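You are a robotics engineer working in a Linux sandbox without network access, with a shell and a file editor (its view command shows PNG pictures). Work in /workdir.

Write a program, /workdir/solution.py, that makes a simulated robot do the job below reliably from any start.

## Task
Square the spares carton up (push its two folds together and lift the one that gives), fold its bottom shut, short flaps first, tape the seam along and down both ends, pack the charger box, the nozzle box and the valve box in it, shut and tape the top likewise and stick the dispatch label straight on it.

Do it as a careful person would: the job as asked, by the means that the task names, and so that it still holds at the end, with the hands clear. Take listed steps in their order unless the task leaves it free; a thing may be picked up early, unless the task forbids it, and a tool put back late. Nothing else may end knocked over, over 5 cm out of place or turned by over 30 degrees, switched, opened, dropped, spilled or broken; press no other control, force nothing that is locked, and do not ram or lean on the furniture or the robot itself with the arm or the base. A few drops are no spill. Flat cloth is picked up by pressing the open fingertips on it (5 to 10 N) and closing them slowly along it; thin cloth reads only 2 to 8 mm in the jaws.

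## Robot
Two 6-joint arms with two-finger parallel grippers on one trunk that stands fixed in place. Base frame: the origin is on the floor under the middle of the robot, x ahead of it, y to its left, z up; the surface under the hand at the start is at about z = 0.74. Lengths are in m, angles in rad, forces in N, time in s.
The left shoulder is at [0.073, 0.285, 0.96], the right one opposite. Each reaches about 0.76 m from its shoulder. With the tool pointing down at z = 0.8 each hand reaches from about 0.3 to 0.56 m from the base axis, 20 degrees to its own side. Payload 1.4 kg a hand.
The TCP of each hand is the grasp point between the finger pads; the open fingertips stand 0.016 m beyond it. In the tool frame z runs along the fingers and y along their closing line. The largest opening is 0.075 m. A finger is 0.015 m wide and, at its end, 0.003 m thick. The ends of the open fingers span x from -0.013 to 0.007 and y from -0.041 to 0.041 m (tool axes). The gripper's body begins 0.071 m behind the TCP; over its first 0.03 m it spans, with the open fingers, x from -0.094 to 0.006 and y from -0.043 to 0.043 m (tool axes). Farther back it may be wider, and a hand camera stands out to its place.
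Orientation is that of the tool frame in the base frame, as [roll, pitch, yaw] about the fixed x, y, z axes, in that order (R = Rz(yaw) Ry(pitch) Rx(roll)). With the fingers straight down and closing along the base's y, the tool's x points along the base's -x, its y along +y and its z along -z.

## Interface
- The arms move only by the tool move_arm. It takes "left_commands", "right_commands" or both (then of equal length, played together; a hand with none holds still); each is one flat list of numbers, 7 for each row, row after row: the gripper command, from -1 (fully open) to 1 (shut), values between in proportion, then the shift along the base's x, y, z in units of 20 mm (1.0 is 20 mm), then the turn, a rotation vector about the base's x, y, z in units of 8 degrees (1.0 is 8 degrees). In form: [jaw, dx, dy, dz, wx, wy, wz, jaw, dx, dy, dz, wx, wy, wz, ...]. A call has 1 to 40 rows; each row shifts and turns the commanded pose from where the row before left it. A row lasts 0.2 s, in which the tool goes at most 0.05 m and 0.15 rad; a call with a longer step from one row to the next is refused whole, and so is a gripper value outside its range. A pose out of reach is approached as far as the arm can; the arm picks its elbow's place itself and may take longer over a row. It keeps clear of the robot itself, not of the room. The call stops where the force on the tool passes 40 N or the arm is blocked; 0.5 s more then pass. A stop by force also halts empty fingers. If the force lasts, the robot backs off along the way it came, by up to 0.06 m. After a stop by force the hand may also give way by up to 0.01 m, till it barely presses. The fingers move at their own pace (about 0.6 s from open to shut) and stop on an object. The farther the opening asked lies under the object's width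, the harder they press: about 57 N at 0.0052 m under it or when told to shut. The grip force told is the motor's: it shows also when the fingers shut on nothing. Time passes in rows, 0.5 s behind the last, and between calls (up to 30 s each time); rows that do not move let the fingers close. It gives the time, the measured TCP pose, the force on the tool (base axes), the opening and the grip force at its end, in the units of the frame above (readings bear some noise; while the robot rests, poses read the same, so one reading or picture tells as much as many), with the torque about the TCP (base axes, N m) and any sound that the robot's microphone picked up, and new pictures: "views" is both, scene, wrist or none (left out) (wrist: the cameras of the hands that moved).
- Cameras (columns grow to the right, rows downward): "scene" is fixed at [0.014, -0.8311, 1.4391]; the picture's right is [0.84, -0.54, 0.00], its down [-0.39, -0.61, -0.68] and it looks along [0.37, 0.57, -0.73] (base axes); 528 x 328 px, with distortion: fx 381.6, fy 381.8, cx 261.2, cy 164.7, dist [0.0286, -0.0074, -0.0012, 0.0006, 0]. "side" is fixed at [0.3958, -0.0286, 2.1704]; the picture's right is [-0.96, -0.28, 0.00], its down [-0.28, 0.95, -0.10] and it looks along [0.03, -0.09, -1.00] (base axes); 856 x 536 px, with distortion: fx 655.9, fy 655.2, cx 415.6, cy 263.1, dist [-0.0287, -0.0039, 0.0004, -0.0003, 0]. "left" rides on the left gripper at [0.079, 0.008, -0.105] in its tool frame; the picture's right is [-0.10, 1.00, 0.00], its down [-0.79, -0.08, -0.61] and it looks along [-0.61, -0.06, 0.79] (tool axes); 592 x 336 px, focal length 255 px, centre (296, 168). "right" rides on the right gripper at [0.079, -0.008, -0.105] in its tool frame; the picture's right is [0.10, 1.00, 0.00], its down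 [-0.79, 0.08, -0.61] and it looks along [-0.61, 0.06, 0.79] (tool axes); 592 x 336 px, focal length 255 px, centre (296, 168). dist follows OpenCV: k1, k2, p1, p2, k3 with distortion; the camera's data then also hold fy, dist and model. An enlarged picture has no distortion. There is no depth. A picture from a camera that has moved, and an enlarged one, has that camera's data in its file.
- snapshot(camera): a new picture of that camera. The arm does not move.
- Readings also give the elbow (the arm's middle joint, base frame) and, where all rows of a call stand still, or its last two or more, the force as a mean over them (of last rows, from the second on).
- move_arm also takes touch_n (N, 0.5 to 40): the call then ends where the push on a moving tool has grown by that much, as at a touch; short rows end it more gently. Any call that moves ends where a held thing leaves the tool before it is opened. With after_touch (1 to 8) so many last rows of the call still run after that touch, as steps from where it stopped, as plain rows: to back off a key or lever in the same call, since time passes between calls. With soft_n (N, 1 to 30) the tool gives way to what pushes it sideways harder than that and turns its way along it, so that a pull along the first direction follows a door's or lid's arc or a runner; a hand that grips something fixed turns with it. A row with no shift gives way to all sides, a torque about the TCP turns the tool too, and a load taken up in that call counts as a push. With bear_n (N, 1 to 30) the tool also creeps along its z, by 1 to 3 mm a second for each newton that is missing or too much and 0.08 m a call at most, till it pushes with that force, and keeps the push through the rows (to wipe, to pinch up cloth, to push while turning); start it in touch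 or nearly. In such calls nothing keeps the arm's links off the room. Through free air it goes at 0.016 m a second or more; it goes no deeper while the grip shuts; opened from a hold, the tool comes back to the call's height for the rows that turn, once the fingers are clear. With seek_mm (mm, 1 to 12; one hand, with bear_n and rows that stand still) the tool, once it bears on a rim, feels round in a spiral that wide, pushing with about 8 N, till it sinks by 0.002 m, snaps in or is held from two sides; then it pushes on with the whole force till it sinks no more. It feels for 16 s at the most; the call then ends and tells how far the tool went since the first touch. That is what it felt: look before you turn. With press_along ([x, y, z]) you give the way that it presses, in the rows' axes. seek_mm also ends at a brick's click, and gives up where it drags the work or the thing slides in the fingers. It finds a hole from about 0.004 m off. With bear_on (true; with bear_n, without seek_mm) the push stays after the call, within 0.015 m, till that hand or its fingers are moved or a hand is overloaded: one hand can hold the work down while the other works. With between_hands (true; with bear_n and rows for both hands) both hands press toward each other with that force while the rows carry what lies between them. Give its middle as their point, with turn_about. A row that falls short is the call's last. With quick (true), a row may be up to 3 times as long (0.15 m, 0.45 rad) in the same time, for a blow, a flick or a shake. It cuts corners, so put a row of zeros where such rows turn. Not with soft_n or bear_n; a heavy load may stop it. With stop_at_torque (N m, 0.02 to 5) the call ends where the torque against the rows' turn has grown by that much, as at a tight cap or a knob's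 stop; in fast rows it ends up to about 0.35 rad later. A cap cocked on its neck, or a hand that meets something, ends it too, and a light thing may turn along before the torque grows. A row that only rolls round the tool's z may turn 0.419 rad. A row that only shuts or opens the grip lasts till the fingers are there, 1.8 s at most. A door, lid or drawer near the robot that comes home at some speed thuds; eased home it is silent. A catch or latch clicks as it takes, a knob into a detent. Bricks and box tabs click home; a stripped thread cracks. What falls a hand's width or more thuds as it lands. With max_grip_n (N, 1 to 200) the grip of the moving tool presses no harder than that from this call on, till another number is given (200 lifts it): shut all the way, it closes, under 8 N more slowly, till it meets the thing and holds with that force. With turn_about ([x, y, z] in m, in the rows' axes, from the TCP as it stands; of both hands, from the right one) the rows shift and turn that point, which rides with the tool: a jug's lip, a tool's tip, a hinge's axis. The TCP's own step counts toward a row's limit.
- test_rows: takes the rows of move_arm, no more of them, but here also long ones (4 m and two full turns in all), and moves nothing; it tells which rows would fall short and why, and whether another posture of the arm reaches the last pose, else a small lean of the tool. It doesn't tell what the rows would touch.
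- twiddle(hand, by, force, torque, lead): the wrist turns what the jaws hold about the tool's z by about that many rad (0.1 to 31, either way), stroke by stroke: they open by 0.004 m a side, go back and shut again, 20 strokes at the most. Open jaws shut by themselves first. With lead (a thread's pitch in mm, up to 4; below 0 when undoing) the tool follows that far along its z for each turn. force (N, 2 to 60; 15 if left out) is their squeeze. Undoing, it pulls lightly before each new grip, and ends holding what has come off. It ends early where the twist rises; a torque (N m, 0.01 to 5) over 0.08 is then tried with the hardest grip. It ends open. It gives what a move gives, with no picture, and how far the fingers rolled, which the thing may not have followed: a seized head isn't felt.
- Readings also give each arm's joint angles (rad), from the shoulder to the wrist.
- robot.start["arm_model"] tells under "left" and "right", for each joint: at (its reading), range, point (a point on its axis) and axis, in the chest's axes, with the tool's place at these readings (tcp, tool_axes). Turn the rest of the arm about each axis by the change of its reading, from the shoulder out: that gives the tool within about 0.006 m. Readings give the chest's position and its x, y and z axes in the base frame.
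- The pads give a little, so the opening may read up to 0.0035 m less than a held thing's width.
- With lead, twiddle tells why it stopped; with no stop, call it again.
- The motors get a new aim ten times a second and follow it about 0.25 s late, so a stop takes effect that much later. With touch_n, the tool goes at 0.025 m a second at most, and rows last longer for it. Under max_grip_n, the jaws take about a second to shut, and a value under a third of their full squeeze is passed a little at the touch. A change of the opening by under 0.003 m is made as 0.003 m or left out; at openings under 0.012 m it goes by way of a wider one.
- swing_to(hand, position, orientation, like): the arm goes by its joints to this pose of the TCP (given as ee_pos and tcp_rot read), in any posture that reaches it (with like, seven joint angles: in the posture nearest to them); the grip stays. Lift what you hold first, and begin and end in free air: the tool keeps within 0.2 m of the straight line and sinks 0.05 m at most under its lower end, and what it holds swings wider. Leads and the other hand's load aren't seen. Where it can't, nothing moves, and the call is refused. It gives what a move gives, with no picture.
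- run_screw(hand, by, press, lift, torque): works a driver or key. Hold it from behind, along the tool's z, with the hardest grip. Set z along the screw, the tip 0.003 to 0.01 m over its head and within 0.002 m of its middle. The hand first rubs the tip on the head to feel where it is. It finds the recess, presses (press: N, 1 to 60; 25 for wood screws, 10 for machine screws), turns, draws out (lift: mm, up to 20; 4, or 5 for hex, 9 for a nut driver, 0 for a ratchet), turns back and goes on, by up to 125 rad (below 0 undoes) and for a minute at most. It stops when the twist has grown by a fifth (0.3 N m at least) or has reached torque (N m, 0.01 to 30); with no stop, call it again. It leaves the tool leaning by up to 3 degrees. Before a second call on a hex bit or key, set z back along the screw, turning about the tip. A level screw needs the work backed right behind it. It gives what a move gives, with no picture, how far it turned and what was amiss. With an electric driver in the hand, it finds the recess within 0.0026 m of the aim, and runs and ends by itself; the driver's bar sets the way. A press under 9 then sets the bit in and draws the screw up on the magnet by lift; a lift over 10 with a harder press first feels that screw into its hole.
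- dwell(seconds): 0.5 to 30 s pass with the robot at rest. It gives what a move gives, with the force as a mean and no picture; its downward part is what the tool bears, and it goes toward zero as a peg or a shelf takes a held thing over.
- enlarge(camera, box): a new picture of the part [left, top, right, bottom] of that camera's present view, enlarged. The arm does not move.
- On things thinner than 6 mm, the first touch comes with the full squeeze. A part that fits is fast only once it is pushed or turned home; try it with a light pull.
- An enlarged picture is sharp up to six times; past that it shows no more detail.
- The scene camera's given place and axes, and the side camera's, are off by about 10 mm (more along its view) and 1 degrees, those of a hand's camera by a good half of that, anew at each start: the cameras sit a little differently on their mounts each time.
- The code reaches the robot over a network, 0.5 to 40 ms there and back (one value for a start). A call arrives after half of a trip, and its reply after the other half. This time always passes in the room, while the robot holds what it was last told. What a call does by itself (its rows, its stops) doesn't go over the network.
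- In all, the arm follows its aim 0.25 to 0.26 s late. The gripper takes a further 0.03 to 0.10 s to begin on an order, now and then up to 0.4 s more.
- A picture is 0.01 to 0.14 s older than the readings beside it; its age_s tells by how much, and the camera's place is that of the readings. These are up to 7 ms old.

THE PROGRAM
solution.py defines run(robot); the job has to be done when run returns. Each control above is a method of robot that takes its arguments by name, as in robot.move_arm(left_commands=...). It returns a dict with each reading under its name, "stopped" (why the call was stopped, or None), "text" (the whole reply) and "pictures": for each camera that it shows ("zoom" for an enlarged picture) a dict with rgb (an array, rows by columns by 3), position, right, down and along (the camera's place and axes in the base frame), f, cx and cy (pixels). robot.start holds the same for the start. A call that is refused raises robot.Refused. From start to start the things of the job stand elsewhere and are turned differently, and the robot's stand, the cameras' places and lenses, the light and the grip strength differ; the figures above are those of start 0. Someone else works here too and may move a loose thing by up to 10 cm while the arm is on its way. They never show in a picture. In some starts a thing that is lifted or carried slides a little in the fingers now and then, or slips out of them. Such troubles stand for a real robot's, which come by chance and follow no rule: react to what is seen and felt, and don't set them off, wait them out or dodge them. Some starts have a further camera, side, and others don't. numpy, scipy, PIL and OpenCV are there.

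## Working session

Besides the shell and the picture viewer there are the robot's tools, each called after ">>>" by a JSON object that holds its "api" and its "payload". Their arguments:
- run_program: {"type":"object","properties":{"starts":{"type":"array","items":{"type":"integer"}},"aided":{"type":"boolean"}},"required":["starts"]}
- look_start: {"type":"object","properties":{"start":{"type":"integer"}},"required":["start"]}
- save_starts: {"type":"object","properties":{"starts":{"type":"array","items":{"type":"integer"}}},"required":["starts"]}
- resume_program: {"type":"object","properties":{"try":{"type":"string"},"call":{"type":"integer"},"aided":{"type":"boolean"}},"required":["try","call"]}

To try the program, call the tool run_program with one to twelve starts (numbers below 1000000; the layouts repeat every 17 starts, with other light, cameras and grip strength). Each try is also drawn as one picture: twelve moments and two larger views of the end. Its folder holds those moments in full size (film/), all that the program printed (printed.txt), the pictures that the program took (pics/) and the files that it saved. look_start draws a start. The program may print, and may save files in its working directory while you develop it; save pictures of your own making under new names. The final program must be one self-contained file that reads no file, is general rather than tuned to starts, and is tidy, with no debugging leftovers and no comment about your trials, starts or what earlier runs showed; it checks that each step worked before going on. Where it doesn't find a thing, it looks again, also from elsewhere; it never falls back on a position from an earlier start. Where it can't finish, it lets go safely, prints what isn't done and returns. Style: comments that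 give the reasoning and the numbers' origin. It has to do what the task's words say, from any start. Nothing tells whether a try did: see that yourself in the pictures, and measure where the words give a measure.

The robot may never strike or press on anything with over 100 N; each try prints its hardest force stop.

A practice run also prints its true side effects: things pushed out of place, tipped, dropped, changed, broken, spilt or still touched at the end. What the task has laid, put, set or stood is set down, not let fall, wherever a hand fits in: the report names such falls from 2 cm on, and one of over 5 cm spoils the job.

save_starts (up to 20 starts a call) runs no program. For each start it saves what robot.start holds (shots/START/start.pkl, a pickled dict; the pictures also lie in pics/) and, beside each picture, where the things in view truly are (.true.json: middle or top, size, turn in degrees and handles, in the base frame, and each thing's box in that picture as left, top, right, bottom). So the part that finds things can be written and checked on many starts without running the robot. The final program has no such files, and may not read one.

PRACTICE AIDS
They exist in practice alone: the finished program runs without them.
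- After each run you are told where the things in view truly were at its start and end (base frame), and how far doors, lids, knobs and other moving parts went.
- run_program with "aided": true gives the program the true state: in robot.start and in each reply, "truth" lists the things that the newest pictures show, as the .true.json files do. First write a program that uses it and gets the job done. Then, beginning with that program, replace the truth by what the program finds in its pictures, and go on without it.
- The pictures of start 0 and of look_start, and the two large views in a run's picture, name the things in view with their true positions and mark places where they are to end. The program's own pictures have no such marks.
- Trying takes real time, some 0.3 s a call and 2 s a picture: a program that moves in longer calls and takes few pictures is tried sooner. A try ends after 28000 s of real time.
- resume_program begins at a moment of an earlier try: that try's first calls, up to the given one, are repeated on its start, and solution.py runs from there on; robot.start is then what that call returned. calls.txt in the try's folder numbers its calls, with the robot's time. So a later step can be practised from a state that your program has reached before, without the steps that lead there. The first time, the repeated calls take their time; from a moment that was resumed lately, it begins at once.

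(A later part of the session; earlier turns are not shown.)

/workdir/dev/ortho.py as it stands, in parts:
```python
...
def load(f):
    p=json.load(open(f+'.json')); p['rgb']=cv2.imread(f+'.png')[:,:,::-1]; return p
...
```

>>> {"api": "run_program", "payload": {"starts": [0,1,3,5,7,8,9,10,12,13,14,16], "aided": true}}

```text
start 0: the program ran to its end; ended at 89 s after 76 calls; force stops 0; side effects: none; picture: runs/039_start0/film.png
truly, at the start (base frame, m): spares carton middle [0.322, -0.272, 0.742], turned -80.0 degrees; charger box middle [0.295, -0.054, 0.76], turned 86.0 degrees; spares carton inside top [0.278, -0.28, 0.828], turned -80.0 degrees; nozzle box middle [0.295, 0.219, 0.756], turned 100.0 degrees; valve box middle [0.3, 0.092, 0.758], turned -172.0 degrees; dispatch label middle [0.508, 0.052, 0.815], turned -117.0 degrees; spares carton left wall middle [0.316, -0.238, 0.749], turned to 2.0 degrees (shut 90.0, open 0.0); spares carton left bottom flap middle [0.227, -0.253, 0.749], turned to 0.0 degrees (shut 90.0, open 0.0); spares carton front bottom flap middle [0.23, -0.289, 0.742], turned to 0.0 degrees (shut 90.0, open 0.0); spares carton left top flap middle [0.405, -0.222, 0.749], turned to 0.0 degrees (shut 90.0, open 0.0); spares carton front top flap middle [0.415, -0.256, 0.742], turned to 0.0 degrees (shut 90.0, open 0.0); spares carton back wall middle [0.351, -0.44, 0.752], turned to 178.0 degrees (shut 90.0, open 0.0); spares carton back bottom flap middle [0.259, -0.456, 0.752], turned to 0.0 degrees (shut 90.0, open 0.0); spares carton back top flap middle [0.444, -0.424, 0.752], turned to 0.0 degrees (shut 90.0, open 0.0); spares carton right wall middle [0.357, -0.475, 0.745], turned to 2.0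 degrees (shut 90.0, open 0.0); spares carton right bottom flap middle [0.269, -0.49, 0.745], turned to -0.0 degrees (shut 90.0, open 0.0)
truly, at the end (base frame, m): spares carton middle [0.322, -0.272, 0.742], turned -80.0 degrees; charger box middle [0.295, -0.054, 0.76], turned 86.0 degrees; spares carton inside top [0.278, -0.28, 0.828], turned -80.0 degrees; nozzle box middle [0.295, 0.219, 0.756], turned 100.0 degrees; valve box middle [0.3, 0.092, 0.758], turned -172.0 degrees; dispatch label middle [0.508, 0.052, 0.815], turned -117.0 degrees; spares carton back bottom flap middle [0.259, -0.456, 0.752], turned to 0.0 degrees (shut 90.0, open 0.0); spares carton right bottom flap middle [0.269, -0.49, 0.745], turned to -0.0 degrees (shut 90.0, open 0.0); spares carton back wall middle [0.351, -0.44, 0.752], turned to 178.0 degrees (shut 90.0, open 0.0); spares carton right wall middle [0.357, -0.475, 0.745], turned to 2.0 degrees (shut 90.0, open 0.0); spares carton front bottom flap middle [0.23, -0.289, 0.742], turned to 0.0 degrees (shut 90.0, open 0.0); spares carton left bottom flap middle [0.227, -0.253, 0.749], turned to 0.0 degrees (shut 90.0, open 0.0); spares carton left wall middle [0.316, -0.238, 0.749], turned to 2.0 degrees (shut 90.0, open 0.0); spares carton back top flap middle [0.444, -0.424, 0.752], turned to 0.0 degrees (shut 90.0, open 0.0); spares carton front top flap middle [0.415, -0.256, 0.742], turned to 0.0 degrees (shut 90.0, open 0.0); spares carton left top flap middle [0.405, -0.222, 0.749], turned to 0.0 degrees (shut 90.0, open 0.0)
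truly, parts that move: spares carton left wall turns from 90 (shut) to 0 (open) degrees: 2 at the start, 2 to 2 on the way, 2 at the end; spares carton left bottom flap turns from 90 (shut) to 0 (open) degrees: 0 at the start, 0 to 0 on the way, 0 at the end; spares carton front bottom flap turns from 90 (shut) to 0 (open) degrees: 0 at the start, 0 to 0 on the way, 0 at the end; spares carton left top flap turns from 90 (shut) to 0 (open) degrees: 0 at the start, 0 to 0 on the way, 0 at the end; spares carton front top flap turns from 90 (shut) to 0 (open) degrees: 0 at the start, 0 to 0 on the way, 0 at the end; spares carton back wall turns from 90 (shut) to 0 (open) degrees: 178 at the start, 178 to 178 on the way, 178 at the end; spares carton back bottom flap turns from 90 (shut) to 0 (open) degrees: 0 at the start, 0 to 0 on the way, 0 at the end; spares carton back top flap turns from 90 (shut) to 0 (open) degrees: 0 at the start, 0 to 0 on the way, 0 at the end

start 1: the program ran to its end; ended at 92 s after 76 calls; force stops 0; side effects: none; picture: runs/039_start1/film.png
truly, at the start (base frame, m): spares carton middle [0.383, -0.194, 0.742], turned -96.0 degrees; charger box middle [0.313, 0.063, 0.76], turned 89.0 degrees; spares carton inside top [0.339, -0.189, 0.828], turned -96.0 degrees; nozzle box middle [0.445, 0.061, 0.756], turned 128.0 degrees; valve box middle [0.363, 0.286, 0.758], turned 166.0 degrees; dispatch label middle [0.556, 0.089, 0.815], turned -90.0 degrees; spares carton left bottom flap middle [0.298, -0.149, 0.749], turned to 0.0 degrees (shut 90.0, open 0.0); spares carton left wall middle [0.387, -0.159, 0.749], turned to 2.0 degrees (shut 90.0, open 0.0); spares carton front bottom flap middle [0.29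, -0.184, 0.742], turned to 0.0 degrees (shut 90.0, open 0.0); spares carton left top flap middle [0.477, -0.168, 0.749], turned to 0.0 degrees (shut 90.0, open 0.0); spares carton back wall middle [0.365, -0.362, 0.752], turned to 178.0 degrees (shut 90.0, open 0.0); spares carton back bottom flap middle [0.272, -0.352, 0.752], turned to 0.0 degrees (shut 90.0, open 0.0); spares carton front top flap middle [0.477, -0.204, 0.742], turned to 0.0 degrees (shut 90.0, open 0.0); spares carton back top flap middle [0.459, -0.372, 0.752], turned to 0.0 degrees (shut 90.0, open 0.0); label feeder middle [0.582, 0.088, 0.777], turned -90.0 degrees
truly, at the end (base frame, m): spares carton middle [0.383, -0.194, 0.742], turned -96.0 degrees; charger box middle [0.313, 0.063, 0.76], turned 89.0 degrees; spares carton inside top [0.339, -0.189, 0.828], turned -96.0 degrees; nozzle box middle [0.445, 0.061, 0.756], turned 128.0 degrees; valve box middle [0.363, 0.286, 0.758], turned 166.0 degrees; dispatch label middle [0.556, 0.089, 0.815], turned -90.0 degrees; spares carton back bottom flap middle [0.272, -0.352, 0.752], turned to 0.0 degrees (shut 90.0, open 0.0); spares carton back wall middle [0.365, -0.362, 0.752], turned to 178.0 degrees (shut 90.0, open 0.0); spares carton back top flap middle [0.459, -0.372, 0.752], turned to 0.0 degrees (shut 90.0, open 0.0); spares carton front bottom flap middle [0.29, -0.184, 0.742], turned to 0.0 degrees (shut 90.0, open 0.0); spares carton left bottom flap middle [0.298, -0.149, 0.749], turned to 0.0 degrees (shut 90.0, open 0.0); spares carton left wall middle [0.387, -0.159, 0.749], turned to 2.0 degrees (shut 90.0, open 0.0); spares carton front top flap middle [0.477, -0.204, 0.742], turned to 0.0 degrees (shut 90.0, open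 0.0); red tape gun middle [0.527, -0.571, 0.769], turned 2.0 degrees; spares carton left top flap middle [0.477, -0.168, 0.749], turned to 0.0 degrees (shut 90.0, open 0.0)
truly, parts that move: spares carton left bottom flap turns from 90 (shut) to 0 (open) degrees: 0 at the start, 0 to 0 on the way, 0 at the end; spares carton left wall turns from 90 (shut) to 0 (open) degrees: 2 at the start, 2 to 2 on the way, 2 at the end; spares carton front bottom flap turns from 90 (shut) to 0 (open) degrees: 0 at the start, 0 to 0 on the way, 0 at the end; spares carton left top flap turns from 90 (shut) to 0 (open) degrees: 0 at the start, 0 to 0 on the way, 0 at the end; spares carton back wall turns from 90 (shut) to 0 (open) degrees: 178 at the start, 178 to 178 on the way, 178 at the end; spares carton back bottom flap turns from 90 (shut) to 0 (open) degrees: 0 at the start, 0 to 0 on the way, 0 at the end; spares carton front top flap turns from 90 (shut) to 0 (open) degrees: 0 at the start, 0 to 0 on the way, 0 at the end; spares carton back top flap turns from 90 (shut) to 0 (open) degrees: 0 at the start, 0 to 0 on the way, 0 at the end

start 3: the program ran to its end; ended at 88 s after 76 calls; force stops 0; side effects: none; picture: runs/039_start3/film.png
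truly, at the start (base frame, m): spares carton middle [0.511, -0.172, 0.742], turned -106.0 degrees; charger box middle [0.498, 0.296, 0.76], turned -161.0 degrees; spares carton inside top [0.468, -0.16, 0.828], turned -106.0 degrees; nozzle box middle [0.401, 0.066, 0.756], turned -152.0 degrees; valve box middle [0.604, 0.239, 0.758], turned -175.0 degrees; dispatch label middle [0.574, 0.115, 0.815], turned -123.0 degrees; spares carton front bottom flap middle [0.421, -0.146, 0.742], turned to 0.0 degrees (shut 90.0, open 0.0); spares carton left bottom flap middle [0.435, -0.113, 0.749], turned to 0.0 degrees (shut 90.0, open 0.0); spares carton back bottom flap middle [0.373, -0.309, 0.752], turned to 0.0 degrees (shut 90.0, open 0.0); spares carton right bottom flap middle [0.367, -0.344, 0.745], turned to -0.0 degrees (shut 90.0, open 0.0); spares carton left wall middle [0.521, -0.139, 0.749], turned to 2.0 degrees (shut 90.0, open 0.0); spares carton back wall middle [0.463, -0.335, 0.752], turned to 178.0 degrees (shut 90.0, open 0.0); spares carton left top flap middle [0.607, -0.164, 0.749], turned to 0.0 degrees (shut 90.0, open 0.0); spares carton front top flap middle [0.601, -0.199, 0.742], turned to 0.0 degrees (shut 90.0, open 0.0); spares carton back top flap middle [0.553, -0.362, 0.752], turned to 0.0 degrees (shut 90.0, open 0.0); label feeder middle [0.596, 0.101, 0.777], turned -123.0 degrees
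truly, at the end (base frame, m): spares carton middle [0.511, -0.172, 0.742], turned -106.0 degrees; charger box middle [0.498, 0.296, 0.76], turned -161.0 degrees; spares carton inside top [0.468, -0.16, 0.828], turned -106.0 degrees; nozzle box middle [0.401, 0.066, 0.756], turned -152.0 degrees; valve box middle [0.604, 0.239, 0.758], turned -175.0 degrees; dispatch label middle [0.574, 0.115, 0.815], turned -123.0 degrees; spares carton right bottom flap middle [0.367, -0.344, 0.745], turned to -0.0 degrees (shut 90.0, open 0.0); spares carton back bottom flap middle [0.373, -0.309, 0.752], turned to 0.0 degrees (shut 90.0, open 0.0); spares carton back wall middle [0.463, -0.335, 0.752], turned to 178.0 degrees (shut 90.0, open 0.0); spares carton back top flap middle [0.553, -0.362, 0.752], turned to 0.0 degrees (shut 90.0, open 0.0); spares carton front bottom flap middle [0.421, -0.146, 0.742], turned to 0.0 degrees (shut 90.0, open 0.0)
truly, parts that move: spares carton front bottom flap turns from 90 (shut) to 0 (open) degrees: 0 at the start, 0 to 0 on the way, 0 at the end; spares carton left bottom flap turns from 90 (shut) to 0 (open) degrees: 0 at the start, 0 to 0 on the way, 0 at the end; spares carton back bottom flap turns from 90 (shut) to 0 (open) degrees: 0 at the start, 0 to 0 on the way, 0 at the end; spares carton right bottom flap turns from 90 (shut) to 0 (open) degrees: -0 at the start, -0 to -0 on the way, -0 at the end; spares carton left wall turns from 90 (shut) to 0 (open) degrees: 2 at the start, 2 to 2 on the way, 2 at the end; spares carton back wall turns from 90 (shut) to 0 (open) degrees: 178 at the start, 178 to 178 on the way, 178 at the end; spares carton left top flap turns from 90 (shut) to 0 (open) degrees: 0 at the start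, 0 to 0 on the way, 0 at the end; spares carton front top flap turns from 90 (shut) to 0 (open) degrees: 0 at the start, 0 to 0 on the way, 0 at the end

start 5: the program ran to its end; ended at 81 s after 76 calls; force stops 0; side effects: none; picture: runs/039_start5/film.png
truly, at the start (base frame, m): charger box middle [0.341, 0.161, 0.76], turned -58.0 degrees; spares carton inside top [0.395, -0.144, 0.828], turned -74.0 degrees; nozzle box middle [0.45, 0.173, 0.756], turned -93.0 degrees; valve box middle [0.425, 0.288, 0.758], turned 66.0 degrees; dispatch label middle [0.545, 0.111, 0.815], turned -108.0 degrees; spares carton left bottom flap middle [0.342, -0.123, 0.749], turned to 0.0 degrees (shut 90.0, open 0.0); spares carton front bottom flap middle [0.347, -0.158, 0.742], turned to 0.0 degrees (shut 90.0, open 0.0); spares carton left wall middle [0.428, -0.099, 0.749], turned to 2.0 degrees (shut 90.0, open 0.0); spares carton back bottom flap middle [0.393, -0.321, 0.752], turned to 0.0 degrees (shut 90.0, open 0.0); spares carton left top flap middle [0.515, -0.074, 0.749], turned to 0.0 degrees (shut 90.0, open 0.0); spares carton front top flap middle [0.528, -0.107, 0.742], turned to 0.0 degrees (shut 90.0, open 0.0); spares carton right bottom flap middle [0.407, -0.354, 0.745], turned to -0.0 degrees (shut 90.0, open 0.0); spares carton back wall middle [0.484, -0.296, 0.752], turned to 178.0 degrees (shut 90.0, open 0.0); spares carton right wall middle [0.493, -0.33, 0.745], turned to 2.0 degrees (shut 90.0, open 0.0)
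truly, at the end (base frame, m): spares carton middle [0.438, -0.132, 0.742], turned -74.0 degrees; charger box middle [0.341, 0.161, 0.76], turned -58.0 degrees; spares carton inside top [0.395, -0.144, 0.828], turned -74.0 degrees; nozzle box middle [0.45, 0.173, 0.756], turned -93.0 degrees; valve box middle [0.425, 0.288, 0.758], turned 66.0 degrees; dispatch label middle [0.545, 0.111, 0.815], turned -108.0 degrees; spares carton back bottom flap middle [0.393, -0.321, 0.752], turned to 0.0 degrees (shut 90.0, open 0.0); spares carton right bottom flap middle [0.407, -0.354, 0.745], turned to -0.0 degrees (shut 90.0, open 0.0); spares carton back wall middle [0.484, -0.296, 0.752], turned to 178.0 degrees (shut 90.0, open 0.0); spares carton right wall middle [0.493, -0.33, 0.745], turned to 2.0 degrees (shut 90.0, open 0.0); spares carton front bottom flap middle [0.347, -0.158, 0.742], turned to 0.0 degrees (shut 90.0, open 0.0); spares carton left bottom flap middle [0.342, -0.123, 0.749], turned to 0.0 degrees (shut 90.0, open 0.0); red tape gun middle [0.521, -0.608, 0.769], turned -8.0 degrees
truly, parts that move: spares carton left bottom flap turns from 90 (shut) to 0 (open) degrees: 0 at the start, 0 to 0 on the way, 0 at the end; spares carton front bottom flap turns from 90 (shut) to 0 (open) degrees: 0 at the start, 0 to 0 on the way, 0 at the end; spares carton left wall turns from 90 (shut) to 0 (open) degrees: 2 at the start, 2 to 2 on the way, 2 at the end; spares carton back bottom flap turns from 90 (shut) to 0 (open) degrees: 0 at the start, 0 to 0 on the way, 0 at the end; spares carton left top flap turns from 90 (shut) to 0 (open) degrees: 0 at the start, 0 to 0 on the way, 0 at the end; spares carton front top flap turns from 90 (shut) to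 0 (open) degrees: 0 at the start, 0 to 0 on the way, 0 at the end; spares carton right bottom flap turns from 90 (shut) to 0 (open) degrees: -0 at the start, -0 to -0 on the way, -0 at the end; spares carton back wall turns from 90 (shut) to 0 (open) degrees: 178 at the start, 178 to 178 on the way, 178 at the end

start 7: the program ran to its end; ended at 90 s after 76 calls; force stops 0; side effects: none; picture: runs/039_start7/film.png
truly, at the start (base frame, m): spares carton middle [0.356, -0.132, 0.742], turned -76.0 degrees; charger box middle [0.205, 0.171, 0.76], turned -97.0 degrees; spares carton inside top [0.312, -0.143, 0.828], turned -76.0 degrees; nozzle box middle [0.425, 0.226, 0.756], turned -19.0 degrees; valve box middle [0.565, 0.156, 0.758], turned 74.0 degrees; dispatch label middle [0.364, 0.084, 0.815], turned -92.0 degrees; spares carton left bottom flap middle [0.26, -0.12, 0.749], turned to 0.0 degrees (shut 90.0, open 0.0); spares carton left wall middle [0.347, -0.098, 0.749], turned to 2.0 degrees (shut 90.0, open 0.0); spares carton front bottom flap middle [0.265, -0.155, 0.742], turned to 0.0 degrees (shut 90.0, open 0.0); spares carton left top flap middle [0.434, -0.076, 0.749], turned to 0.0 degrees (shut 90.0, open 0.0); spares carton front top flap middle [0.447, -0.109, 0.742], turned to 0.0 degrees (shut 90.0, open 0.0); label feeder middle [0.39, 0.084, 0.777], turned -92.0 degrees; spares carton back bottom flap middle [0.307, -0.32, 0.752], turned to 0.0 degrees (shut 90.0, open 0.0); spares carton back wall middle [0.398, -0.296, 0.752], turned to 178.0 degrees (shut 90.0, open 0.0); spares carton back top flap middle [0.488, -0.273, 0.752], turned to 0.0 degrees (shut 90.0, open 0.0); carton leaflet middle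 [0.656, -0.246, 0.873], turned -91.0 degrees
truly, at the end (base frame, m): spares carton middle [0.356, -0.132, 0.742], turned -76.0 degrees; charger box middle [0.205, 0.171, 0.76], turned -97.0 degrees; spares carton inside top [0.312, -0.143, 0.828], turned -76.0 degrees; nozzle box middle [0.425, 0.226, 0.756], turned -19.0 degrees; valve box middle [0.565, 0.156, 0.758], turned 74.0 degrees; dispatch label middle [0.364, 0.084, 0.815], turned -92.0 degrees; spares carton back bottom flap middle [0.307, -0.32, 0.752], turned to 0.0 degrees (shut 90.0, open 0.0); red tape gun middle [0.359, -0.615, 0.769], turned 25.0 degrees; spares carton back wall middle [0.398, -0.296, 0.752], turned to 178.0 degrees (shut 90.0, open 0.0); spares carton front bottom flap middle [0.265, -0.155, 0.742], turned to 0.0 degrees (shut 90.0, open 0.0); spares carton back top flap middle [0.488, -0.273, 0.752], turned to 0.0 degrees (shut 90.0, open 0.0); spares carton left bottom flap middle [0.26, -0.12, 0.749], turned to 0.0 degrees (shut 90.0, open 0.0); label feeder middle [0.39, 0.084, 0.777], turned -92.0 degrees; spares carton left wall middle [0.347, -0.098, 0.749], turned to 2.0 degrees (shut 90.0, open 0.0)
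truly, parts that move: spares carton left bottom flap turns from 90 (shut) to 0 (open) degrees: 0 at the start, 0 to 0 on the way, 0 at the end; spares carton left wall turns from 90 (shut) to 0 (open) degrees: 2 at the start, 2 to 2 on the way, 2 at the end; spares carton front bottom flap turns from 90 (shut) to 0 (open) degrees: 0 at the start, 0 to 0 on the way, 0 at the end; spares carton left top flap turns from 90 (shut) to 0 (open) degrees: 0 at the start, 0 to 0 on the way, 0 at the end; spares carton front top flap turns from 90 (shut) to 0 (open) degrees: 0 at the start, 0 to 0 on the way, 0 at the end; spares carton back bottom flap turns from 90 (shut) to 0 (open) degrees: 0 at the start, 0 to 0 on the way, 0 at the end; spares carton back wall turns from 90 (shut) to 0 (open) degrees: 178 at the start, 178 to 178 on the way, 178 at the end; spares carton back top flap turns from 90 (shut) to 0 (open) degrees: 0 at the start, 0 to 0 on the way, 0 at the end

start 8: the program ran to its end; ended at 88 s after 76 calls; force stops 0; side effects: none; picture: runs/039_start8/film.png
truly, at the start (base frame, m): spares carton middle [0.292, -0.15, 0.742], turned -64.0 degrees; charger box middle [0.525, 0.242, 0.76], turned -161.0 degrees; spares carton inside top [0.252, -0.17, 0.828], turned -64.0 degrees; nozzle box middle [0.248, 0.149, 0.756], turned 68.0 degrees; valve box middle [0.347, 0.23, 0.758], turned 90.0 degrees; dispatch label middle [0.381, 0.084, 0.815], turned -86.0 degrees; label feeder middle [0.407, 0.086, 0.777], turned -86.0 degrees; spares carton front top flap middle [0.377, -0.11, 0.742], turned to 0.0 degrees (shut 90.0, open 0.0); spares carton left wall middle [0.277, -0.119, 0.749], turned to 2.0 degrees (shut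 90.0, open 0.0); spares carton left top flap middle [0.358, -0.08, 0.749], turned to 0.0 degrees (shut 90.0, open 0.0); spares carton back wall middle [0.366, -0.303, 0.752], turned to 178.0 degrees (shut 90.0, open 0.0); spares carton back top flap middle [0.45, -0.263, 0.752], turned to 0.0 degrees (shut 90.0, open 0.0); spares carton front bottom flap middle [0.208, -0.191, 0.742], turned to 0.0 degrees (shut 90.0, open 0.0); spares carton left bottom flap middle [0.196, -0.158, 0.749], turned to 0.0 degrees (shut 90.0, open 0.0); spares carton right wall middle [0.381, -0.335, 0.745], turned to 2.0 degrees (shut 90.0, open 0.0); spares carton back bottom flap middle [0.281, -0.344, 0.752], turned to 0.0 degrees (shut 90.0, open 0.0)
truly, at the end (base frame, m): spares carton middle [0.292, -0.15, 0.742], turned -64.0 degrees; charger box middle [0.525, 0.242, 0.76], turned -161.0 degrees; spares carton inside top [0.252, -0.17, 0.828], turned -64.0 degrees; nozzle box middle [0.248, 0.149, 0.756], turned 68.0 degrees; valve box middle [0.347, 0.23, 0.758], turned 90.0 degrees; dispatch label middle [0.381, 0.084, 0.815], turned -86.0 degrees; spares carton back bottom flap middle [0.281, -0.344, 0.752], turned to 0.0 degrees (shut 90.0, open 0.0); spares carton right bottom flap middle [0.3, -0.374, 0.745], turned to -0.0 degrees (shut 90.0, open 0.0); spares carton back wall middle [0.366, -0.303, 0.752], turned to 178.0 degrees (shut 90.0, open 0.0); spares carton right wall middle [0.381, -0.335, 0.745], turned to 2.0 degrees (shut 90.0, open 0.0); spares carton front bottom flap middle [0.208, -0.191, 0.742], turned to 0.0 degrees (shut 90.0, open 0.0); red tape gun middle [0.439, -0.547, 0.769], turned 21.0 degrees; spares carton left bottom flap middle [0.196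, -0.158, 0.749], turned to 0.0 degrees (shut 90.0, open 0.0); spares carton back top flap middle [0.45, -0.263, 0.752], turned to 0.0 degrees (shut 90.0, open 0.0); spares carton left wall middle [0.277, -0.119, 0.749], turned to 2.0 degrees (shut 90.0, open 0.0); spares carton front top flap middle [0.377, -0.11, 0.742], turned to 0.0 degrees (shut 90.0, open 0.0)
truly, parts that move: spares carton front top flap turns from 90 (shut) to 0 (open) degrees: 0 at the start, 0 to 0 on the way, 0 at the end; spares carton left wall turns from 90 (shut) to 0 (open) degrees: 2 at the start, 2 to 2 on the way, 2 at the end; spares carton left top flap turns from 90 (shut) to 0 (open) degrees: 0 at the start, 0 to 0 on the way, 0 at the end; spares carton back wall turns from 90 (shut) to 0 (open) degrees: 178 at the start, 178 to 178 on the way, 178 at the end; spares carton back top flap turns from 90 (shut) to 0 (open) degrees: 0 at the start, 0 to 0 on the way, 0 at the end; spares carton front bottom flap turns from 90 (shut) to 0 (open) degrees: 0 at the start, 0 to 0 on the way, 0 at the end; spares carton left bottom flap turns from 90 (shut) to 0 (open) degrees: 0 at the start, 0 to 0 on the way, 0 at the end; spares carton right wall turns from 90 (shut) to 0 (open) degrees: 2 at the start, 2 to 2 on the way, 2 at the end

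start 9: the program ran to its end; ended at 90 s after 76 calls; force stops 0; side effects: none; picture: runs/039_start9/film.png
truly, at the start (base frame, m): spares carton middle [0.495, -0.235, 0.742], turned -90.0 degrees; charger box middle [0.421, 0.123, 0.76], turned 141.0 degrees; spares carton inside top [0.45, -0.235, 0.828], turned -90.0 degrees; nozzle box middle [0.486, 0.005, 0.756], turned 114.0 degrees; valve box middle [0.581, 0.149, 0.758], turned -85.0 degrees; dispatch label middle [0.63, -0.03, 0.815], turned -90.0 degrees; spares carton left bottom flap middle [0.405, -0.2, 0.749], turned to 0.0 degrees (shut 90.0, open 0.0); spares carton front bottom flap middle [0.401, -0.235, 0.742], turned to 0.0 degrees (shut 90.0, open 0.0); spares carton left wall middle [0.495, -0.2, 0.749], turned to 2.0 degrees (shut 90.0, open 0.0); spares carton back bottom flap middle [0.401, -0.405, 0.752], turned to 0.0 degrees (shut 90.0, open 0.0); spares carton right bottom flap middle [0.405, -0.44, 0.745], turned to -0.0 degrees (shut 90.0, open 0.0); spares carton back wall middle [0.495, -0.405, 0.752], turned to 178.0 degrees (shut 90.0, open 0.0); spares carton left top flap middle [0.585, -0.2, 0.749], turned to 0.0 degrees (shut 90.0, open 0.0); spares carton front top flap middle [0.589, -0.235, 0.742], turned to 0.0 degrees (shut 90.0, open 0.0); spares carton right wall middle [0.495, -0.44, 0.745], turned to 2.0 degrees (shut 90.0, open 0.0); spares carton back top flap middle [0.589, -0.405, 0.752], turned to 0.0 degrees (shut 90.0, open 0.0)
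truly, at the end (base frame, m): spares carton middle [0.495, -0.235, 0.742], turned -90.0 degrees; charger box middle [0.421, 0.123, 0.76], turned 141.0 degrees; spares carton inside top [0.45, -0.235, 0.828], turned -90.0 degrees; nozzle box middle [0.486, 0.005, 0.756], turned 114.0 degrees; valve box middle [0.581, 0.149, 0.758], turned -85.0 degrees; dispatch label middle [0.63, -0.03, 0.815], turned -90.0 degrees; spares carton back bottom flap middle [0.401, -0.405, 0.752], turned to 0.0 degrees (shut 90.0, open 0.0); spares carton right bottom flap middle [0.405, -0.44, 0.745], turned to -0.0 degrees (shut 90.0, open 0.0); spares carton back wall middle [0.495, -0.405, 0.752], turned to 178.0 degrees (shut 90.0, open 0.0); spares carton front bottom flap middle [0.401, -0.235, 0.742], turned to 0.0 degrees (shut 90.0, open 0.0); spares carton right wall middle [0.495, -0.44, 0.745], turned to 2.0 degrees (shut 90.0, open 0.0); spares carton left bottom flap middle [0.405, -0.2, 0.749], turned to 0.0 degrees (shut 90.0, open 0.0); spares carton left wall middle [0.495, -0.2, 0.749], turned to 2.0 degrees (shut 90.0, open 0.0)
truly, parts that move: spares carton left bottom flap turns from 90 (shut) to 0 (open) degrees: 0 at the start, 0 to 0 on the way, 0 at the end; spares carton front bottom flap turns from 90 (shut) to 0 (open) degrees: 0 at the start, 0 to 0 on the way, 0 at the end; spares carton left wall turns from 90 (shut) to 0 (open) degrees: 2 at the start, 2 to 2 on the way, 2 at the end; spares carton back bottom flap turns from 90 (shut) to 0 (open) degrees: 0 at the start, 0 to 0 on the way, 0 at the end; spares carton right bottom flap turns from 90 (shut) to 0 (open) degrees: -0 at the start, -0 to -0 on the way, -0 at the end; spares carton back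 wall turns from 90 (shut) to 0 (open) degrees: 178 at the start, 178 to 178 on the way, 178 at the end; spares carton left top flap turns from 90 (shut) to 0 (open) degrees: 0 at the start, 0 to 0 on the way, 0 at the end; spares carton front top flap turns from 90 (shut) to 0 (open) degrees: 0 at the start, 0 to 0 on the way, 0 at the end

start 10: the program ran to its end; ended at 83 s after 76 calls; force stops 0; side effects: none; picture: runs/039_start10/film.png
truly, at the start (base frame, m): spares carton middle [0.445, -0.135, 0.742], turned -90.0 degrees; charger box middle [0.581, 0.213, 0.76], turned -68.0 degrees; spares carton inside top [0.4, -0.135, 0.828], turned -90.0 degrees; nozzle box middle [0.454, 0.089, 0.756], turned -167.0 degrees; valve box middle [0.403, 0.227, 0.758], turned -20.0 degrees; dispatch label middle [0.58, 0.07, 0.815], turned -90.0 degrees; spares carton front bottom flap middle [0.351, -0.135, 0.742], turned to 0.0 degrees (shut 90.0, open 0.0); spares carton left bottom flap middle [0.355, -0.1, 0.749], turned to 0.0 degrees (shut 90.0, open 0.0); spares carton back bottom flap middle [0.351, -0.305, 0.752], turned to 0.0 degrees (shut 90.0, open 0.0); spares carton left wall middle [0.445, -0.1, 0.749], turned to 2.0 degrees (shut 90.0, open 0.0); spares carton back wall middle [0.445, -0.305, 0.752], turned to 178.0 degrees (shut 90.0, open 0.0); spares carton front top flap middle [0.539, -0.135, 0.742], turned to 0.0 degrees (shut 90.0, open 0.0); spares carton left top flap middle [0.535, -0.1, 0.749], turned to 0.0 degrees (shut 90.0, open 0.0); spares carton back top flap middle [0.539, -0.305, 0.752], turned to 0.0 degrees (shut 90.0, open 0.0); label feeder middle [0.606, 0.07, 0.777], turned -90.0 degrees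; red tape gun middle [0.479, -0.576, 0.769], turned 10.0 degrees
truly, at the end (base frame, m): spares carton middle [0.445, -0.135, 0.742], turned -90.0 degrees; charger box middle [0.581, 0.213, 0.76], turned -68.0 degrees; spares carton inside top [0.4, -0.135, 0.828], turned -90.0 degrees; nozzle box middle [0.454, 0.089, 0.756], turned -167.0 degrees; valve box middle [0.403, 0.227, 0.758], turned -20.0 degrees; dispatch label middle [0.58, 0.07, 0.815], turned -90.0 degrees; spares carton back bottom flap middle [0.351, -0.305, 0.752], turned to 0.0 degrees (shut 90.0, open 0.0); spares carton back wall middle [0.445, -0.305, 0.752], turned to 178.0 degrees (shut 90.0, open 0.0); red tape gun middle [0.479, -0.576, 0.769], turned 10.0 degrees; spares carton front bottom flap middle [0.351, -0.135, 0.742], turned to 0.0 degrees (shut 90.0, open 0.0); spares carton back top flap middle [0.539, -0.305, 0.752], turned to 0.0 degrees (shut 90.0, open 0.0); spares carton left bottom flap middle [0.355, -0.1, 0.749], turned to 0.0 degrees (shut 90.0, open 0.0)
truly, parts that move: spares carton front bottom flap turns from 90 (shut) to 0 (open) degrees: 0 at the start, 0 to 0 on the way, 0 at the end; spares carton left bottom flap turns from 90 (shut) to 0 (open) degrees: 0 at the start, 0 to 0 on the way, 0 at the end; spares carton back bottom flap turns from 90 (shut) to 0 (open) degrees: 0 at the start, 0 to 0 on the way, 0 at the end; spares carton left wall turns from 90 (shut) to 0 (open) degrees: 2 at the start, 2 to 2 on the way, 2 at the end; spares carton back wall turns from 90 (shut) to 0 (open) degrees: 178 at the start, 178 to 178 on the way, 178 at the end; spares carton front top flap turns from 90 (shut) to 0 (open) degrees: 0 at the start, 0 to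 0 on the way, 0 at the end; spares carton left top flap turns from 90 (shut) to 0 (open) degrees: 0 at the start, 0 to 0 on the way, 0 at the end; spares carton back top flap turns from 90 (shut) to 0 (open) degrees: 0 at the start, 0 to 0 on the way, 0 at the end

start 12: the program ran to its end; ended at 87 s after 76 calls; force stops 0; side effects: none; picture: runs/039_start12/film.png
truly, at the start (base frame, m): spares carton middle [0.416, -0.243, 0.742], turned -1.0 degrees; charger box middle [0.33, 0.023, 0.76], turned -151.0 degrees; spares carton inside top [0.416, -0.288, 0.828], turned -1.0 degrees; nozzle box middle [0.572, 0.191, 0.756], turned 147.0 degrees; valve box middle [0.483, -0.001, 0.758], turned 110.0 degrees; dispatch label middle [0.589, -0.006, 0.815], turned -79.0 degrees; spares carton left wall middle [0.381, -0.243, 0.749], turned to 2.0 degrees (shut 90.0, open 0.0); spares carton left top flap middle [0.382, -0.153, 0.749], turned to 0.0 degrees (shut 90.0, open 0.0); spares carton left bottom flap middle [0.38, -0.333, 0.749], turned to 0.0 degrees (shut 90.0, open 0.0); spares carton front top flap middle [0.417, -0.149, 0.742], turned to 0.0 degrees (shut 90.0, open 0.0); spares carton front bottom flap middle [0.415, -0.337, 0.742], turned to 0.0 degrees (shut 90.0, open 0.0); spares carton back wall middle [0.586, -0.245, 0.752], turned to 178.0 degrees (shut 90.0, open 0.0); spares carton back top flap middle [0.587, -0.151, 0.752], turned to 0.0 degrees (shut 90.0, open 0.0); spares carton back bottom flap middle [0.585, -0.339, 0.752], turned to 0.0 degrees (shut 90.0, open 0.0); spares carton right top flap middle [0.622, -0.155, 0.745], turned to -0.0 degrees (shut 90.0, open 0.0); spares carton right bottom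 flap middle [0.62, -0.335, 0.745], turned to -0.0 degrees (shut 90.0, open 0.0)
truly, at the end (base frame, m): spares carton middle [0.416, -0.243, 0.742], turned -1.0 degrees; charger box middle [0.33, 0.023, 0.76], turned -151.0 degrees; spares carton inside top [0.416, -0.288, 0.828], turned -1.0 degrees; nozzle box middle [0.572, 0.191, 0.756], turned 147.0 degrees; valve box middle [0.483, -0.001, 0.758], turned 110.0 degrees; dispatch label middle [0.589, -0.006, 0.815], turned -79.0 degrees; spares carton left bottom flap middle [0.38, -0.333, 0.749], turned to 0.0 degrees (shut 90.0, open 0.0); spares carton front bottom flap middle [0.415, -0.337, 0.742], turned to 0.0 degrees (shut 90.0, open 0.0); spares carton left wall middle [0.381, -0.243, 0.749], turned to 2.0 degrees (shut 90.0, open 0.0); spares carton left top flap middle [0.382, -0.153, 0.749], turned to 0.0 degrees (shut 90.0, open 0.0); spares carton front top flap middle [0.417, -0.149, 0.742], turned to 0.0 degrees (shut 90.0, open 0.0); spares carton back bottom flap middle [0.585, -0.339, 0.752], turned to 0.0 degrees (shut 90.0, open 0.0)
truly, parts that move: spares carton left wall turns from 90 (shut) to 0 (open) degrees: 2 at the start, 2 to 2 on the way, 2 at the end; spares carton left top flap turns from 90 (shut) to 0 (open) degrees: 0 at the start, 0 to 0 on the way, 0 at the end; spares carton left bottom flap turns from 90 (shut) to 0 (open) degrees: 0 at the start, 0 to 0 on the way, 0 at the end; spares carton front top flap turns from 90 (shut) to 0 (open) degrees: 0 at the start, 0 to 0 on the way, 0 at the end; spares carton front bottom flap turns from 90 (shut) to 0 (open) degrees: 0 at the start, 0 to 0 on the way, 0 at the end; spares carton back wall turns from 90 (shut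) to 0 (open) degrees: 178 at the start, 178 to 178 on the way, 178 at the end; spares carton back top flap turns from 90 (shut) to 0 (open) degrees: 0 at the start, 0 to 0 on the way, 0 at the end; spares carton back bottom flap turns from 90 (shut) to 0 (open) degrees: 0 at the start, 0 to 0 on the way, 0 at the end

start 13: the program ran to its end; ended at 84 s after 76 calls; force stops 0; side effects: none; picture: runs/039_start13/film.png
truly, at the start (base frame, m): spares carton middle [0.416, -0.183, 0.742], turned -78.0 degrees; charger box middle [0.542, 0.272, 0.76], turned 33.0 degrees; spares carton inside top [0.373, -0.193, 0.828], turned -78.0 degrees; nozzle box middle [0.34, 0.076, 0.756], turned -5.0 degrees; valve box middle [0.349, 0.194, 0.758], turned 171.0 degrees; dispatch label middle [0.598, 0.122, 0.815], turned -84.0 degrees; spares carton left bottom flap middle [0.321, -0.168, 0.749], turned to 0.0 degrees (shut 90.0, open 0.0); spares carton front bottom flap middle [0.325, -0.203, 0.742], turned to 0.0 degrees (shut 90.0, open 0.0); spares carton left wall middle [0.409, -0.149, 0.749], turned to 2.0 degrees (shut 90.0, open 0.0); spares carton left top flap middle [0.497, -0.13, 0.749], turned to 0.0 degrees (shut 90.0, open 0.0); spares carton back bottom flap middle [0.36, -0.369, 0.752], turned to 0.0 degrees (shut 90.0, open 0.0); spares carton front top flap middle [0.508, -0.164, 0.742], turned to 0.0 degrees (shut 90.0, open 0.0); spares carton back wall middle [0.452, -0.349, 0.752], turned to 178.0 degrees (shut 90.0, open 0.0); spares carton right bottom flap middle [0.371, -0.403, 0.745], turned to -0.0 degrees (shut 90.0, open 0.0); spares carton right wall middle [0.459, -0.384, 0.745], turned to 2.0 degrees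 (shut 90.0, open 0.0); spares carton back top flap middle [0.543, -0.33, 0.752], turned to 0.0 degrees (shut 90.0, open 0.0)
truly, at the end (base frame, m): spares carton middle [0.416, -0.183, 0.742], turned -78.0 degrees; charger box middle [0.542, 0.272, 0.76], turned 33.0 degrees; spares carton inside top [0.373, -0.193, 0.828], turned -78.0 degrees; nozzle box middle [0.34, 0.076, 0.756], turned -5.0 degrees; valve box middle [0.349, 0.194, 0.758], turned 171.0 degrees; dispatch label middle [0.598, 0.122, 0.815], turned -84.0 degrees; spares carton back bottom flap middle [0.36, -0.369, 0.752], turned to 0.0 degrees (shut 90.0, open 0.0); spares carton right bottom flap middle [0.371, -0.403, 0.745], turned to -0.0 degrees (shut 90.0, open 0.0); spares carton back wall middle [0.452, -0.349, 0.752], turned to 178.0 degrees (shut 90.0, open 0.0); spares carton right wall middle [0.459, -0.384, 0.745], turned to 2.0 degrees (shut 90.0, open 0.0); spares carton front bottom flap middle [0.325, -0.203, 0.742], turned to 0.0 degrees (shut 90.0, open 0.0); spares carton left bottom flap middle [0.321, -0.168, 0.749], turned to 0.0 degrees (shut 90.0, open 0.0); spares carton left wall middle [0.409, -0.149, 0.749], turned to 2.0 degrees (shut 90.0, open 0.0); spares carton back top flap middle [0.543, -0.33, 0.752], turned to 0.0 degrees (shut 90.0, open 0.0); spares carton right top flap middle [0.547, -0.365, 0.745], turned to -0.0 degrees (shut 90.0, open 0.0)
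truly, parts that move: spares carton left bottom flap turns from 90 (shut) to 0 (open) degrees: 0 at the start, 0 to 0 on the way, 0 at the end; spares carton front bottom flap turns from 90 (shut) to 0 (open) degrees: 0 at the start, 0 to 0 on the way, 0 at the end; spares carton left wall turns from 90 (shut) to 0 (open) degrees: 2 at the start, 2 to 2 on the way, 2 at the end; spares carton left top flap turns from 90 (shut) to 0 (open) degrees: 0 at the start, 0 to 0 on the way, 0 at the end; spares carton back bottom flap turns from 90 (shut) to 0 (open) degrees: 0 at the start, 0 to 0 on the way, 0 at the end; spares carton front top flap turns from 90 (shut) to 0 (open) degrees: 0 at the start, 0 to 0 on the way, 0 at the end; spares carton back wall turns from 90 (shut) to 0 (open) degrees: 178 at the start, 178 to 178 on the way, 178 at the end; spares carton right bottom flap turns from 90 (shut) to 0 (open) degrees: -0 at the start, -0 to -0 on the way, -0 at the end

start 14: the program ran to its end; ended at 89 s after 76 calls; force stops 0; side effects: none; picture: runs/039_start14/film.png
truly, at the start (base frame, m): spares carton middle [0.398, -0.179, 0.742], turned -57.0 degrees; charger box middle [0.344, 0.135, 0.76], turned -53.0 degrees; spares carton inside top [0.361, -0.204, 0.828], turned -57.0 degrees; nozzle box middle [0.465, 0.128, 0.756], turned -168.0 degrees; valve box middle [0.6, 0.209, 0.758], turned 57.0 degrees; dispatch label middle [0.582, 0.055, 0.815], turned -94.0 degrees; spares carton left bottom flap middle [0.304, -0.2, 0.749], turned to 0.0 degrees (shut 90.0, open 0.0); spares carton left wall middle [0.379, -0.15, 0.749], turned to 2.0 degrees (shut 90.0, open 0.0); spares carton front bottom flap middle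 [0.32, -0.231, 0.742], turned to 0.0 degrees (shut 90.0, open 0.0); spares carton left top flap middle [0.454, -0.1, 0.749], turned to 0.0 degrees (shut 90.0, open 0.0); spares carton front top flap middle [0.477, -0.128, 0.742], turned to 0.0 degrees (shut 90.0, open 0.0); spares carton back bottom flap middle [0.414, -0.373, 0.752], turned to 0.0 degrees (shut 90.0, open 0.0); spares carton back wall middle [0.492, -0.321, 0.752], turned to 178.0 degrees (shut 90.0, open 0.0); spares carton back top flap middle [0.57, -0.269, 0.752], turned to 0.0 degrees (shut 90.0, open 0.0); label feeder middle [0.608, 0.053, 0.777], turned -94.0 degrees
truly, at the end (base frame, m): spares carton middle [0.398, -0.179, 0.742], turned -57.0 degrees; charger box middle [0.344, 0.135, 0.76], turned -53.0 degrees; spares carton inside top [0.361, -0.204, 0.828], turned -57.0 degrees; nozzle box middle [0.465, 0.128, 0.756], turned -168.0 degrees; valve box middle [0.6, 0.209, 0.758], turned 57.0 degrees; dispatch label middle [0.582, 0.055, 0.815], turned -94.0 degrees; spares carton back bottom flap middle [0.414, -0.373, 0.752], turned to 0.0 degrees (shut 90.0, open 0.0); spares carton right bottom flap middle [0.436, -0.4, 0.745], turned to -0.0 degrees (shut 90.0, open 0.0); spares carton front bottom flap middle [0.32, -0.231, 0.742], turned to 0.0 degrees (shut 90.0, open 0.0); spares carton left bottom flap middle [0.304, -0.2, 0.749], turned to 0.0 degrees (shut 90.0, open 0.0); spares carton back wall middle [0.492, -0.321, 0.752], turned to 178.0 degrees (shut 90.0, open 0.0); spares carton left wall middle [0.379, -0.15, 0.749], turned to 2.0 degrees (shut 90.0, open 0.0); red tape gun middle [0.499, -0.621, 0.769], turned 1.0 degrees
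truly, parts that move: spares carton left bottom flap turns from 90 (shut) to 0 (open) degrees: 0 at the start, 0 to 0 on the way, 0 at the end; spares carton left wall turns from 90 (shut) to 0 (open) degrees: 2 at the start, 2 to 2 on the way, 2 at the end; spares carton front bottom flap turns from 90 (shut) to 0 (open) degrees: 0 at the start, 0 to 0 on the way, 0 at the end; spares carton left top flap turns from 90 (shut) to 0 (open) degrees: 0 at the start, 0 to 0 on the way, 0 at the end; spares carton front top flap turns from 90 (shut) to 0 (open) degrees: 0 at the start, 0 to 0 on the way, 0 at the end; spares carton back bottom flap turns from 90 (shut) to 0 (open) degrees: 0 at the start, 0 to 0 on the way, 0 at the end; spares carton back wall turns from 90 (shut) to 0 (open) degrees: 178 at the start, 178 to 178 on the way, 178 at the end; spares carton back top flap turns from 90 (shut) to 0 (open) degrees: 0 at the start, 0 to 0 on the way, 0 at the end

start 16: the program ran to its end; ended at 82 s after 76 calls; force stops 0; side effects: none; picture: runs/039_start16/film.png
truly, at the start (base frame, m): spares carton middle [0.443, -0.134, 0.742], turned -79.0 degrees; charger box middle [0.685, 0.214, 0.76], turned 179.0 degrees; spares carton inside top [0.4, -0.142, 0.828], turned -79.0 degrees; nozzle box middle [0.485, 0.296, 0.756], turned 49.0 degrees; valve box middle [0.428, 0.122, 0.758], turned -2.0 degrees; dispatch label middle [0.629, 0.089, 0.815], turned -82.0 degrees; spares carton left bottom flap middle [0.348, -0.117, 0.749], turned to 0.0 degrees (shut 90.0, open 0.0); spares carton front bottom flap middle [0.351, -0.152, 0.742], turned to 0.0 degrees (shut 90.0, open 0.0); spares carton left wall middle [0.436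, -0.099, 0.749], turned to 2.0 degrees (shut 90.0, open 0.0); spares carton back bottom flap middle [0.385, -0.319, 0.752], turned to 0.0 degrees (shut 90.0, open 0.0); spares carton back wall middle [0.477, -0.3, 0.752], turned to 178.0 degrees (shut 90.0, open 0.0); spares carton left top flap middle [0.525, -0.082, 0.749], turned to 0.0 degrees (shut 90.0, open 0.0); spares carton right bottom flap middle [0.395, -0.352, 0.745], turned to -0.0 degrees (shut 90.0, open 0.0); spares carton front top flap middle [0.535, -0.115, 0.742], turned to 0.0 degrees (shut 90.0, open 0.0); spares carton back top flap middle [0.569, -0.282, 0.752], turned to 0.0 degrees (shut 90.0, open 0.0); red tape gun middle [0.557, -0.485, 0.769], turned 4.0 degrees
truly, at the end (base frame, m): spares carton middle [0.443, -0.134, 0.742], turned -79.0 degrees; charger box middle [0.685, 0.214, 0.76], turned 179.0 degrees; spares carton inside top [0.4, -0.142, 0.828], turned -79.0 degrees; nozzle box middle [0.485, 0.296, 0.756], turned 49.0 degrees; valve box middle [0.428, 0.122, 0.758], turned -2.0 degrees; dispatch label middle [0.629, 0.089, 0.815], turned -82.0 degrees; spares carton back bottom flap middle [0.385, -0.319, 0.752], turned to 0.0 degrees (shut 90.0, open 0.0); spares carton right bottom flap middle [0.395, -0.352, 0.745], turned to -0.0 degrees (shut 90.0, open 0.0); spares carton back wall middle [0.477, -0.3, 0.752], turned to 178.0 degrees (shut 90.0, open 0.0); spares carton front bottom flap middle [0.351, -0.152, 0.742], turned to 0.0 degrees (shut 90.0, open 0.0); spares carton left bottom flap middle [0.348, -0.117, 0.749], turned to 0.0 degrees (shut 90.0, open 0.0); red tape gun middle [0.557, -0.485, 0.769], turned 4.0 degrees
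truly, parts that move: spares carton left bottom flap turns from 90 (shut) to 0 (open) degrees: 0 at the start, 0 to 0 on the way, 0 at the end; spares carton front bottom flap turns from 90 (shut) to 0 (open) degrees: 0 at the start, 0 to 0 on the way, 0 at the end; spares carton left wall turns from 90 (shut) to 0 (open) degrees: 2 at the start, 2 to 2 on the way, 2 at the end; spares carton back bottom flap turns from 90 (shut) to 0 (open) degrees: 0 at the start, 0 to 0 on the way, 0 at the end; spares carton back wall turns from 90 (shut) to 0 (open) degrees: 178 at the start, 178 to 178 on the way, 178 at the end; spares carton left top flap turns from 90 (shut) to 0 (open) degrees: 0 at the start, 0 to 0 on the way, 0 at the end; spares carton right bottom flap turns from 90 (shut) to 0 (open) degrees: -0 at the start, -0 to -0 on the way, -0 at the end; spares carton front top flap turns from 90 (shut) to 0 (open) degrees: 0 at the start, 0 to 0 on the way, 0 at the end
```

```bash
cd /workdir; python3 - <<'E'
import pickle,cv2,numpy as np
rows=[]
for s in (0,1,3,7,8,9,12,14):
    T,d=pickle.load(open(f'runs/039_start{s}/data.pkl','rb'))
    sel=[[x for x in d if x['cam']==c and x['tag']==t][i] for c,t,i in(('scene','full',0),('right','cal',3),('right','survey',0),('left','cal',5),('left','survey',1))]
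    rows.append(np.hstack([cv2.resize(x['pic']['rgb'],(320,186),interpolation=cv2.INTER_AREA) for x in sel]))
cv2.imwrite('pics/a.png',np.vstack(rows)[:,:,::-1])
print([(x['cam'],x['tag'],x['pic']['rgb'].shape[:2],round(x['pic']['f'])) for x in d[:7]])
E
```

```text
[('scene', 'plain', (328, 528), 386), ('scene', 'full', (328, 528), 388), ('side', 'plain', (536, 856), 592), ('side', 'full', (537, 856), 577), ('scene', 'zoom', (328, 528), 562), ('side', 'zoom', (537, 856), 1096), ('right', 'cal', (336, 592), 255)]
```

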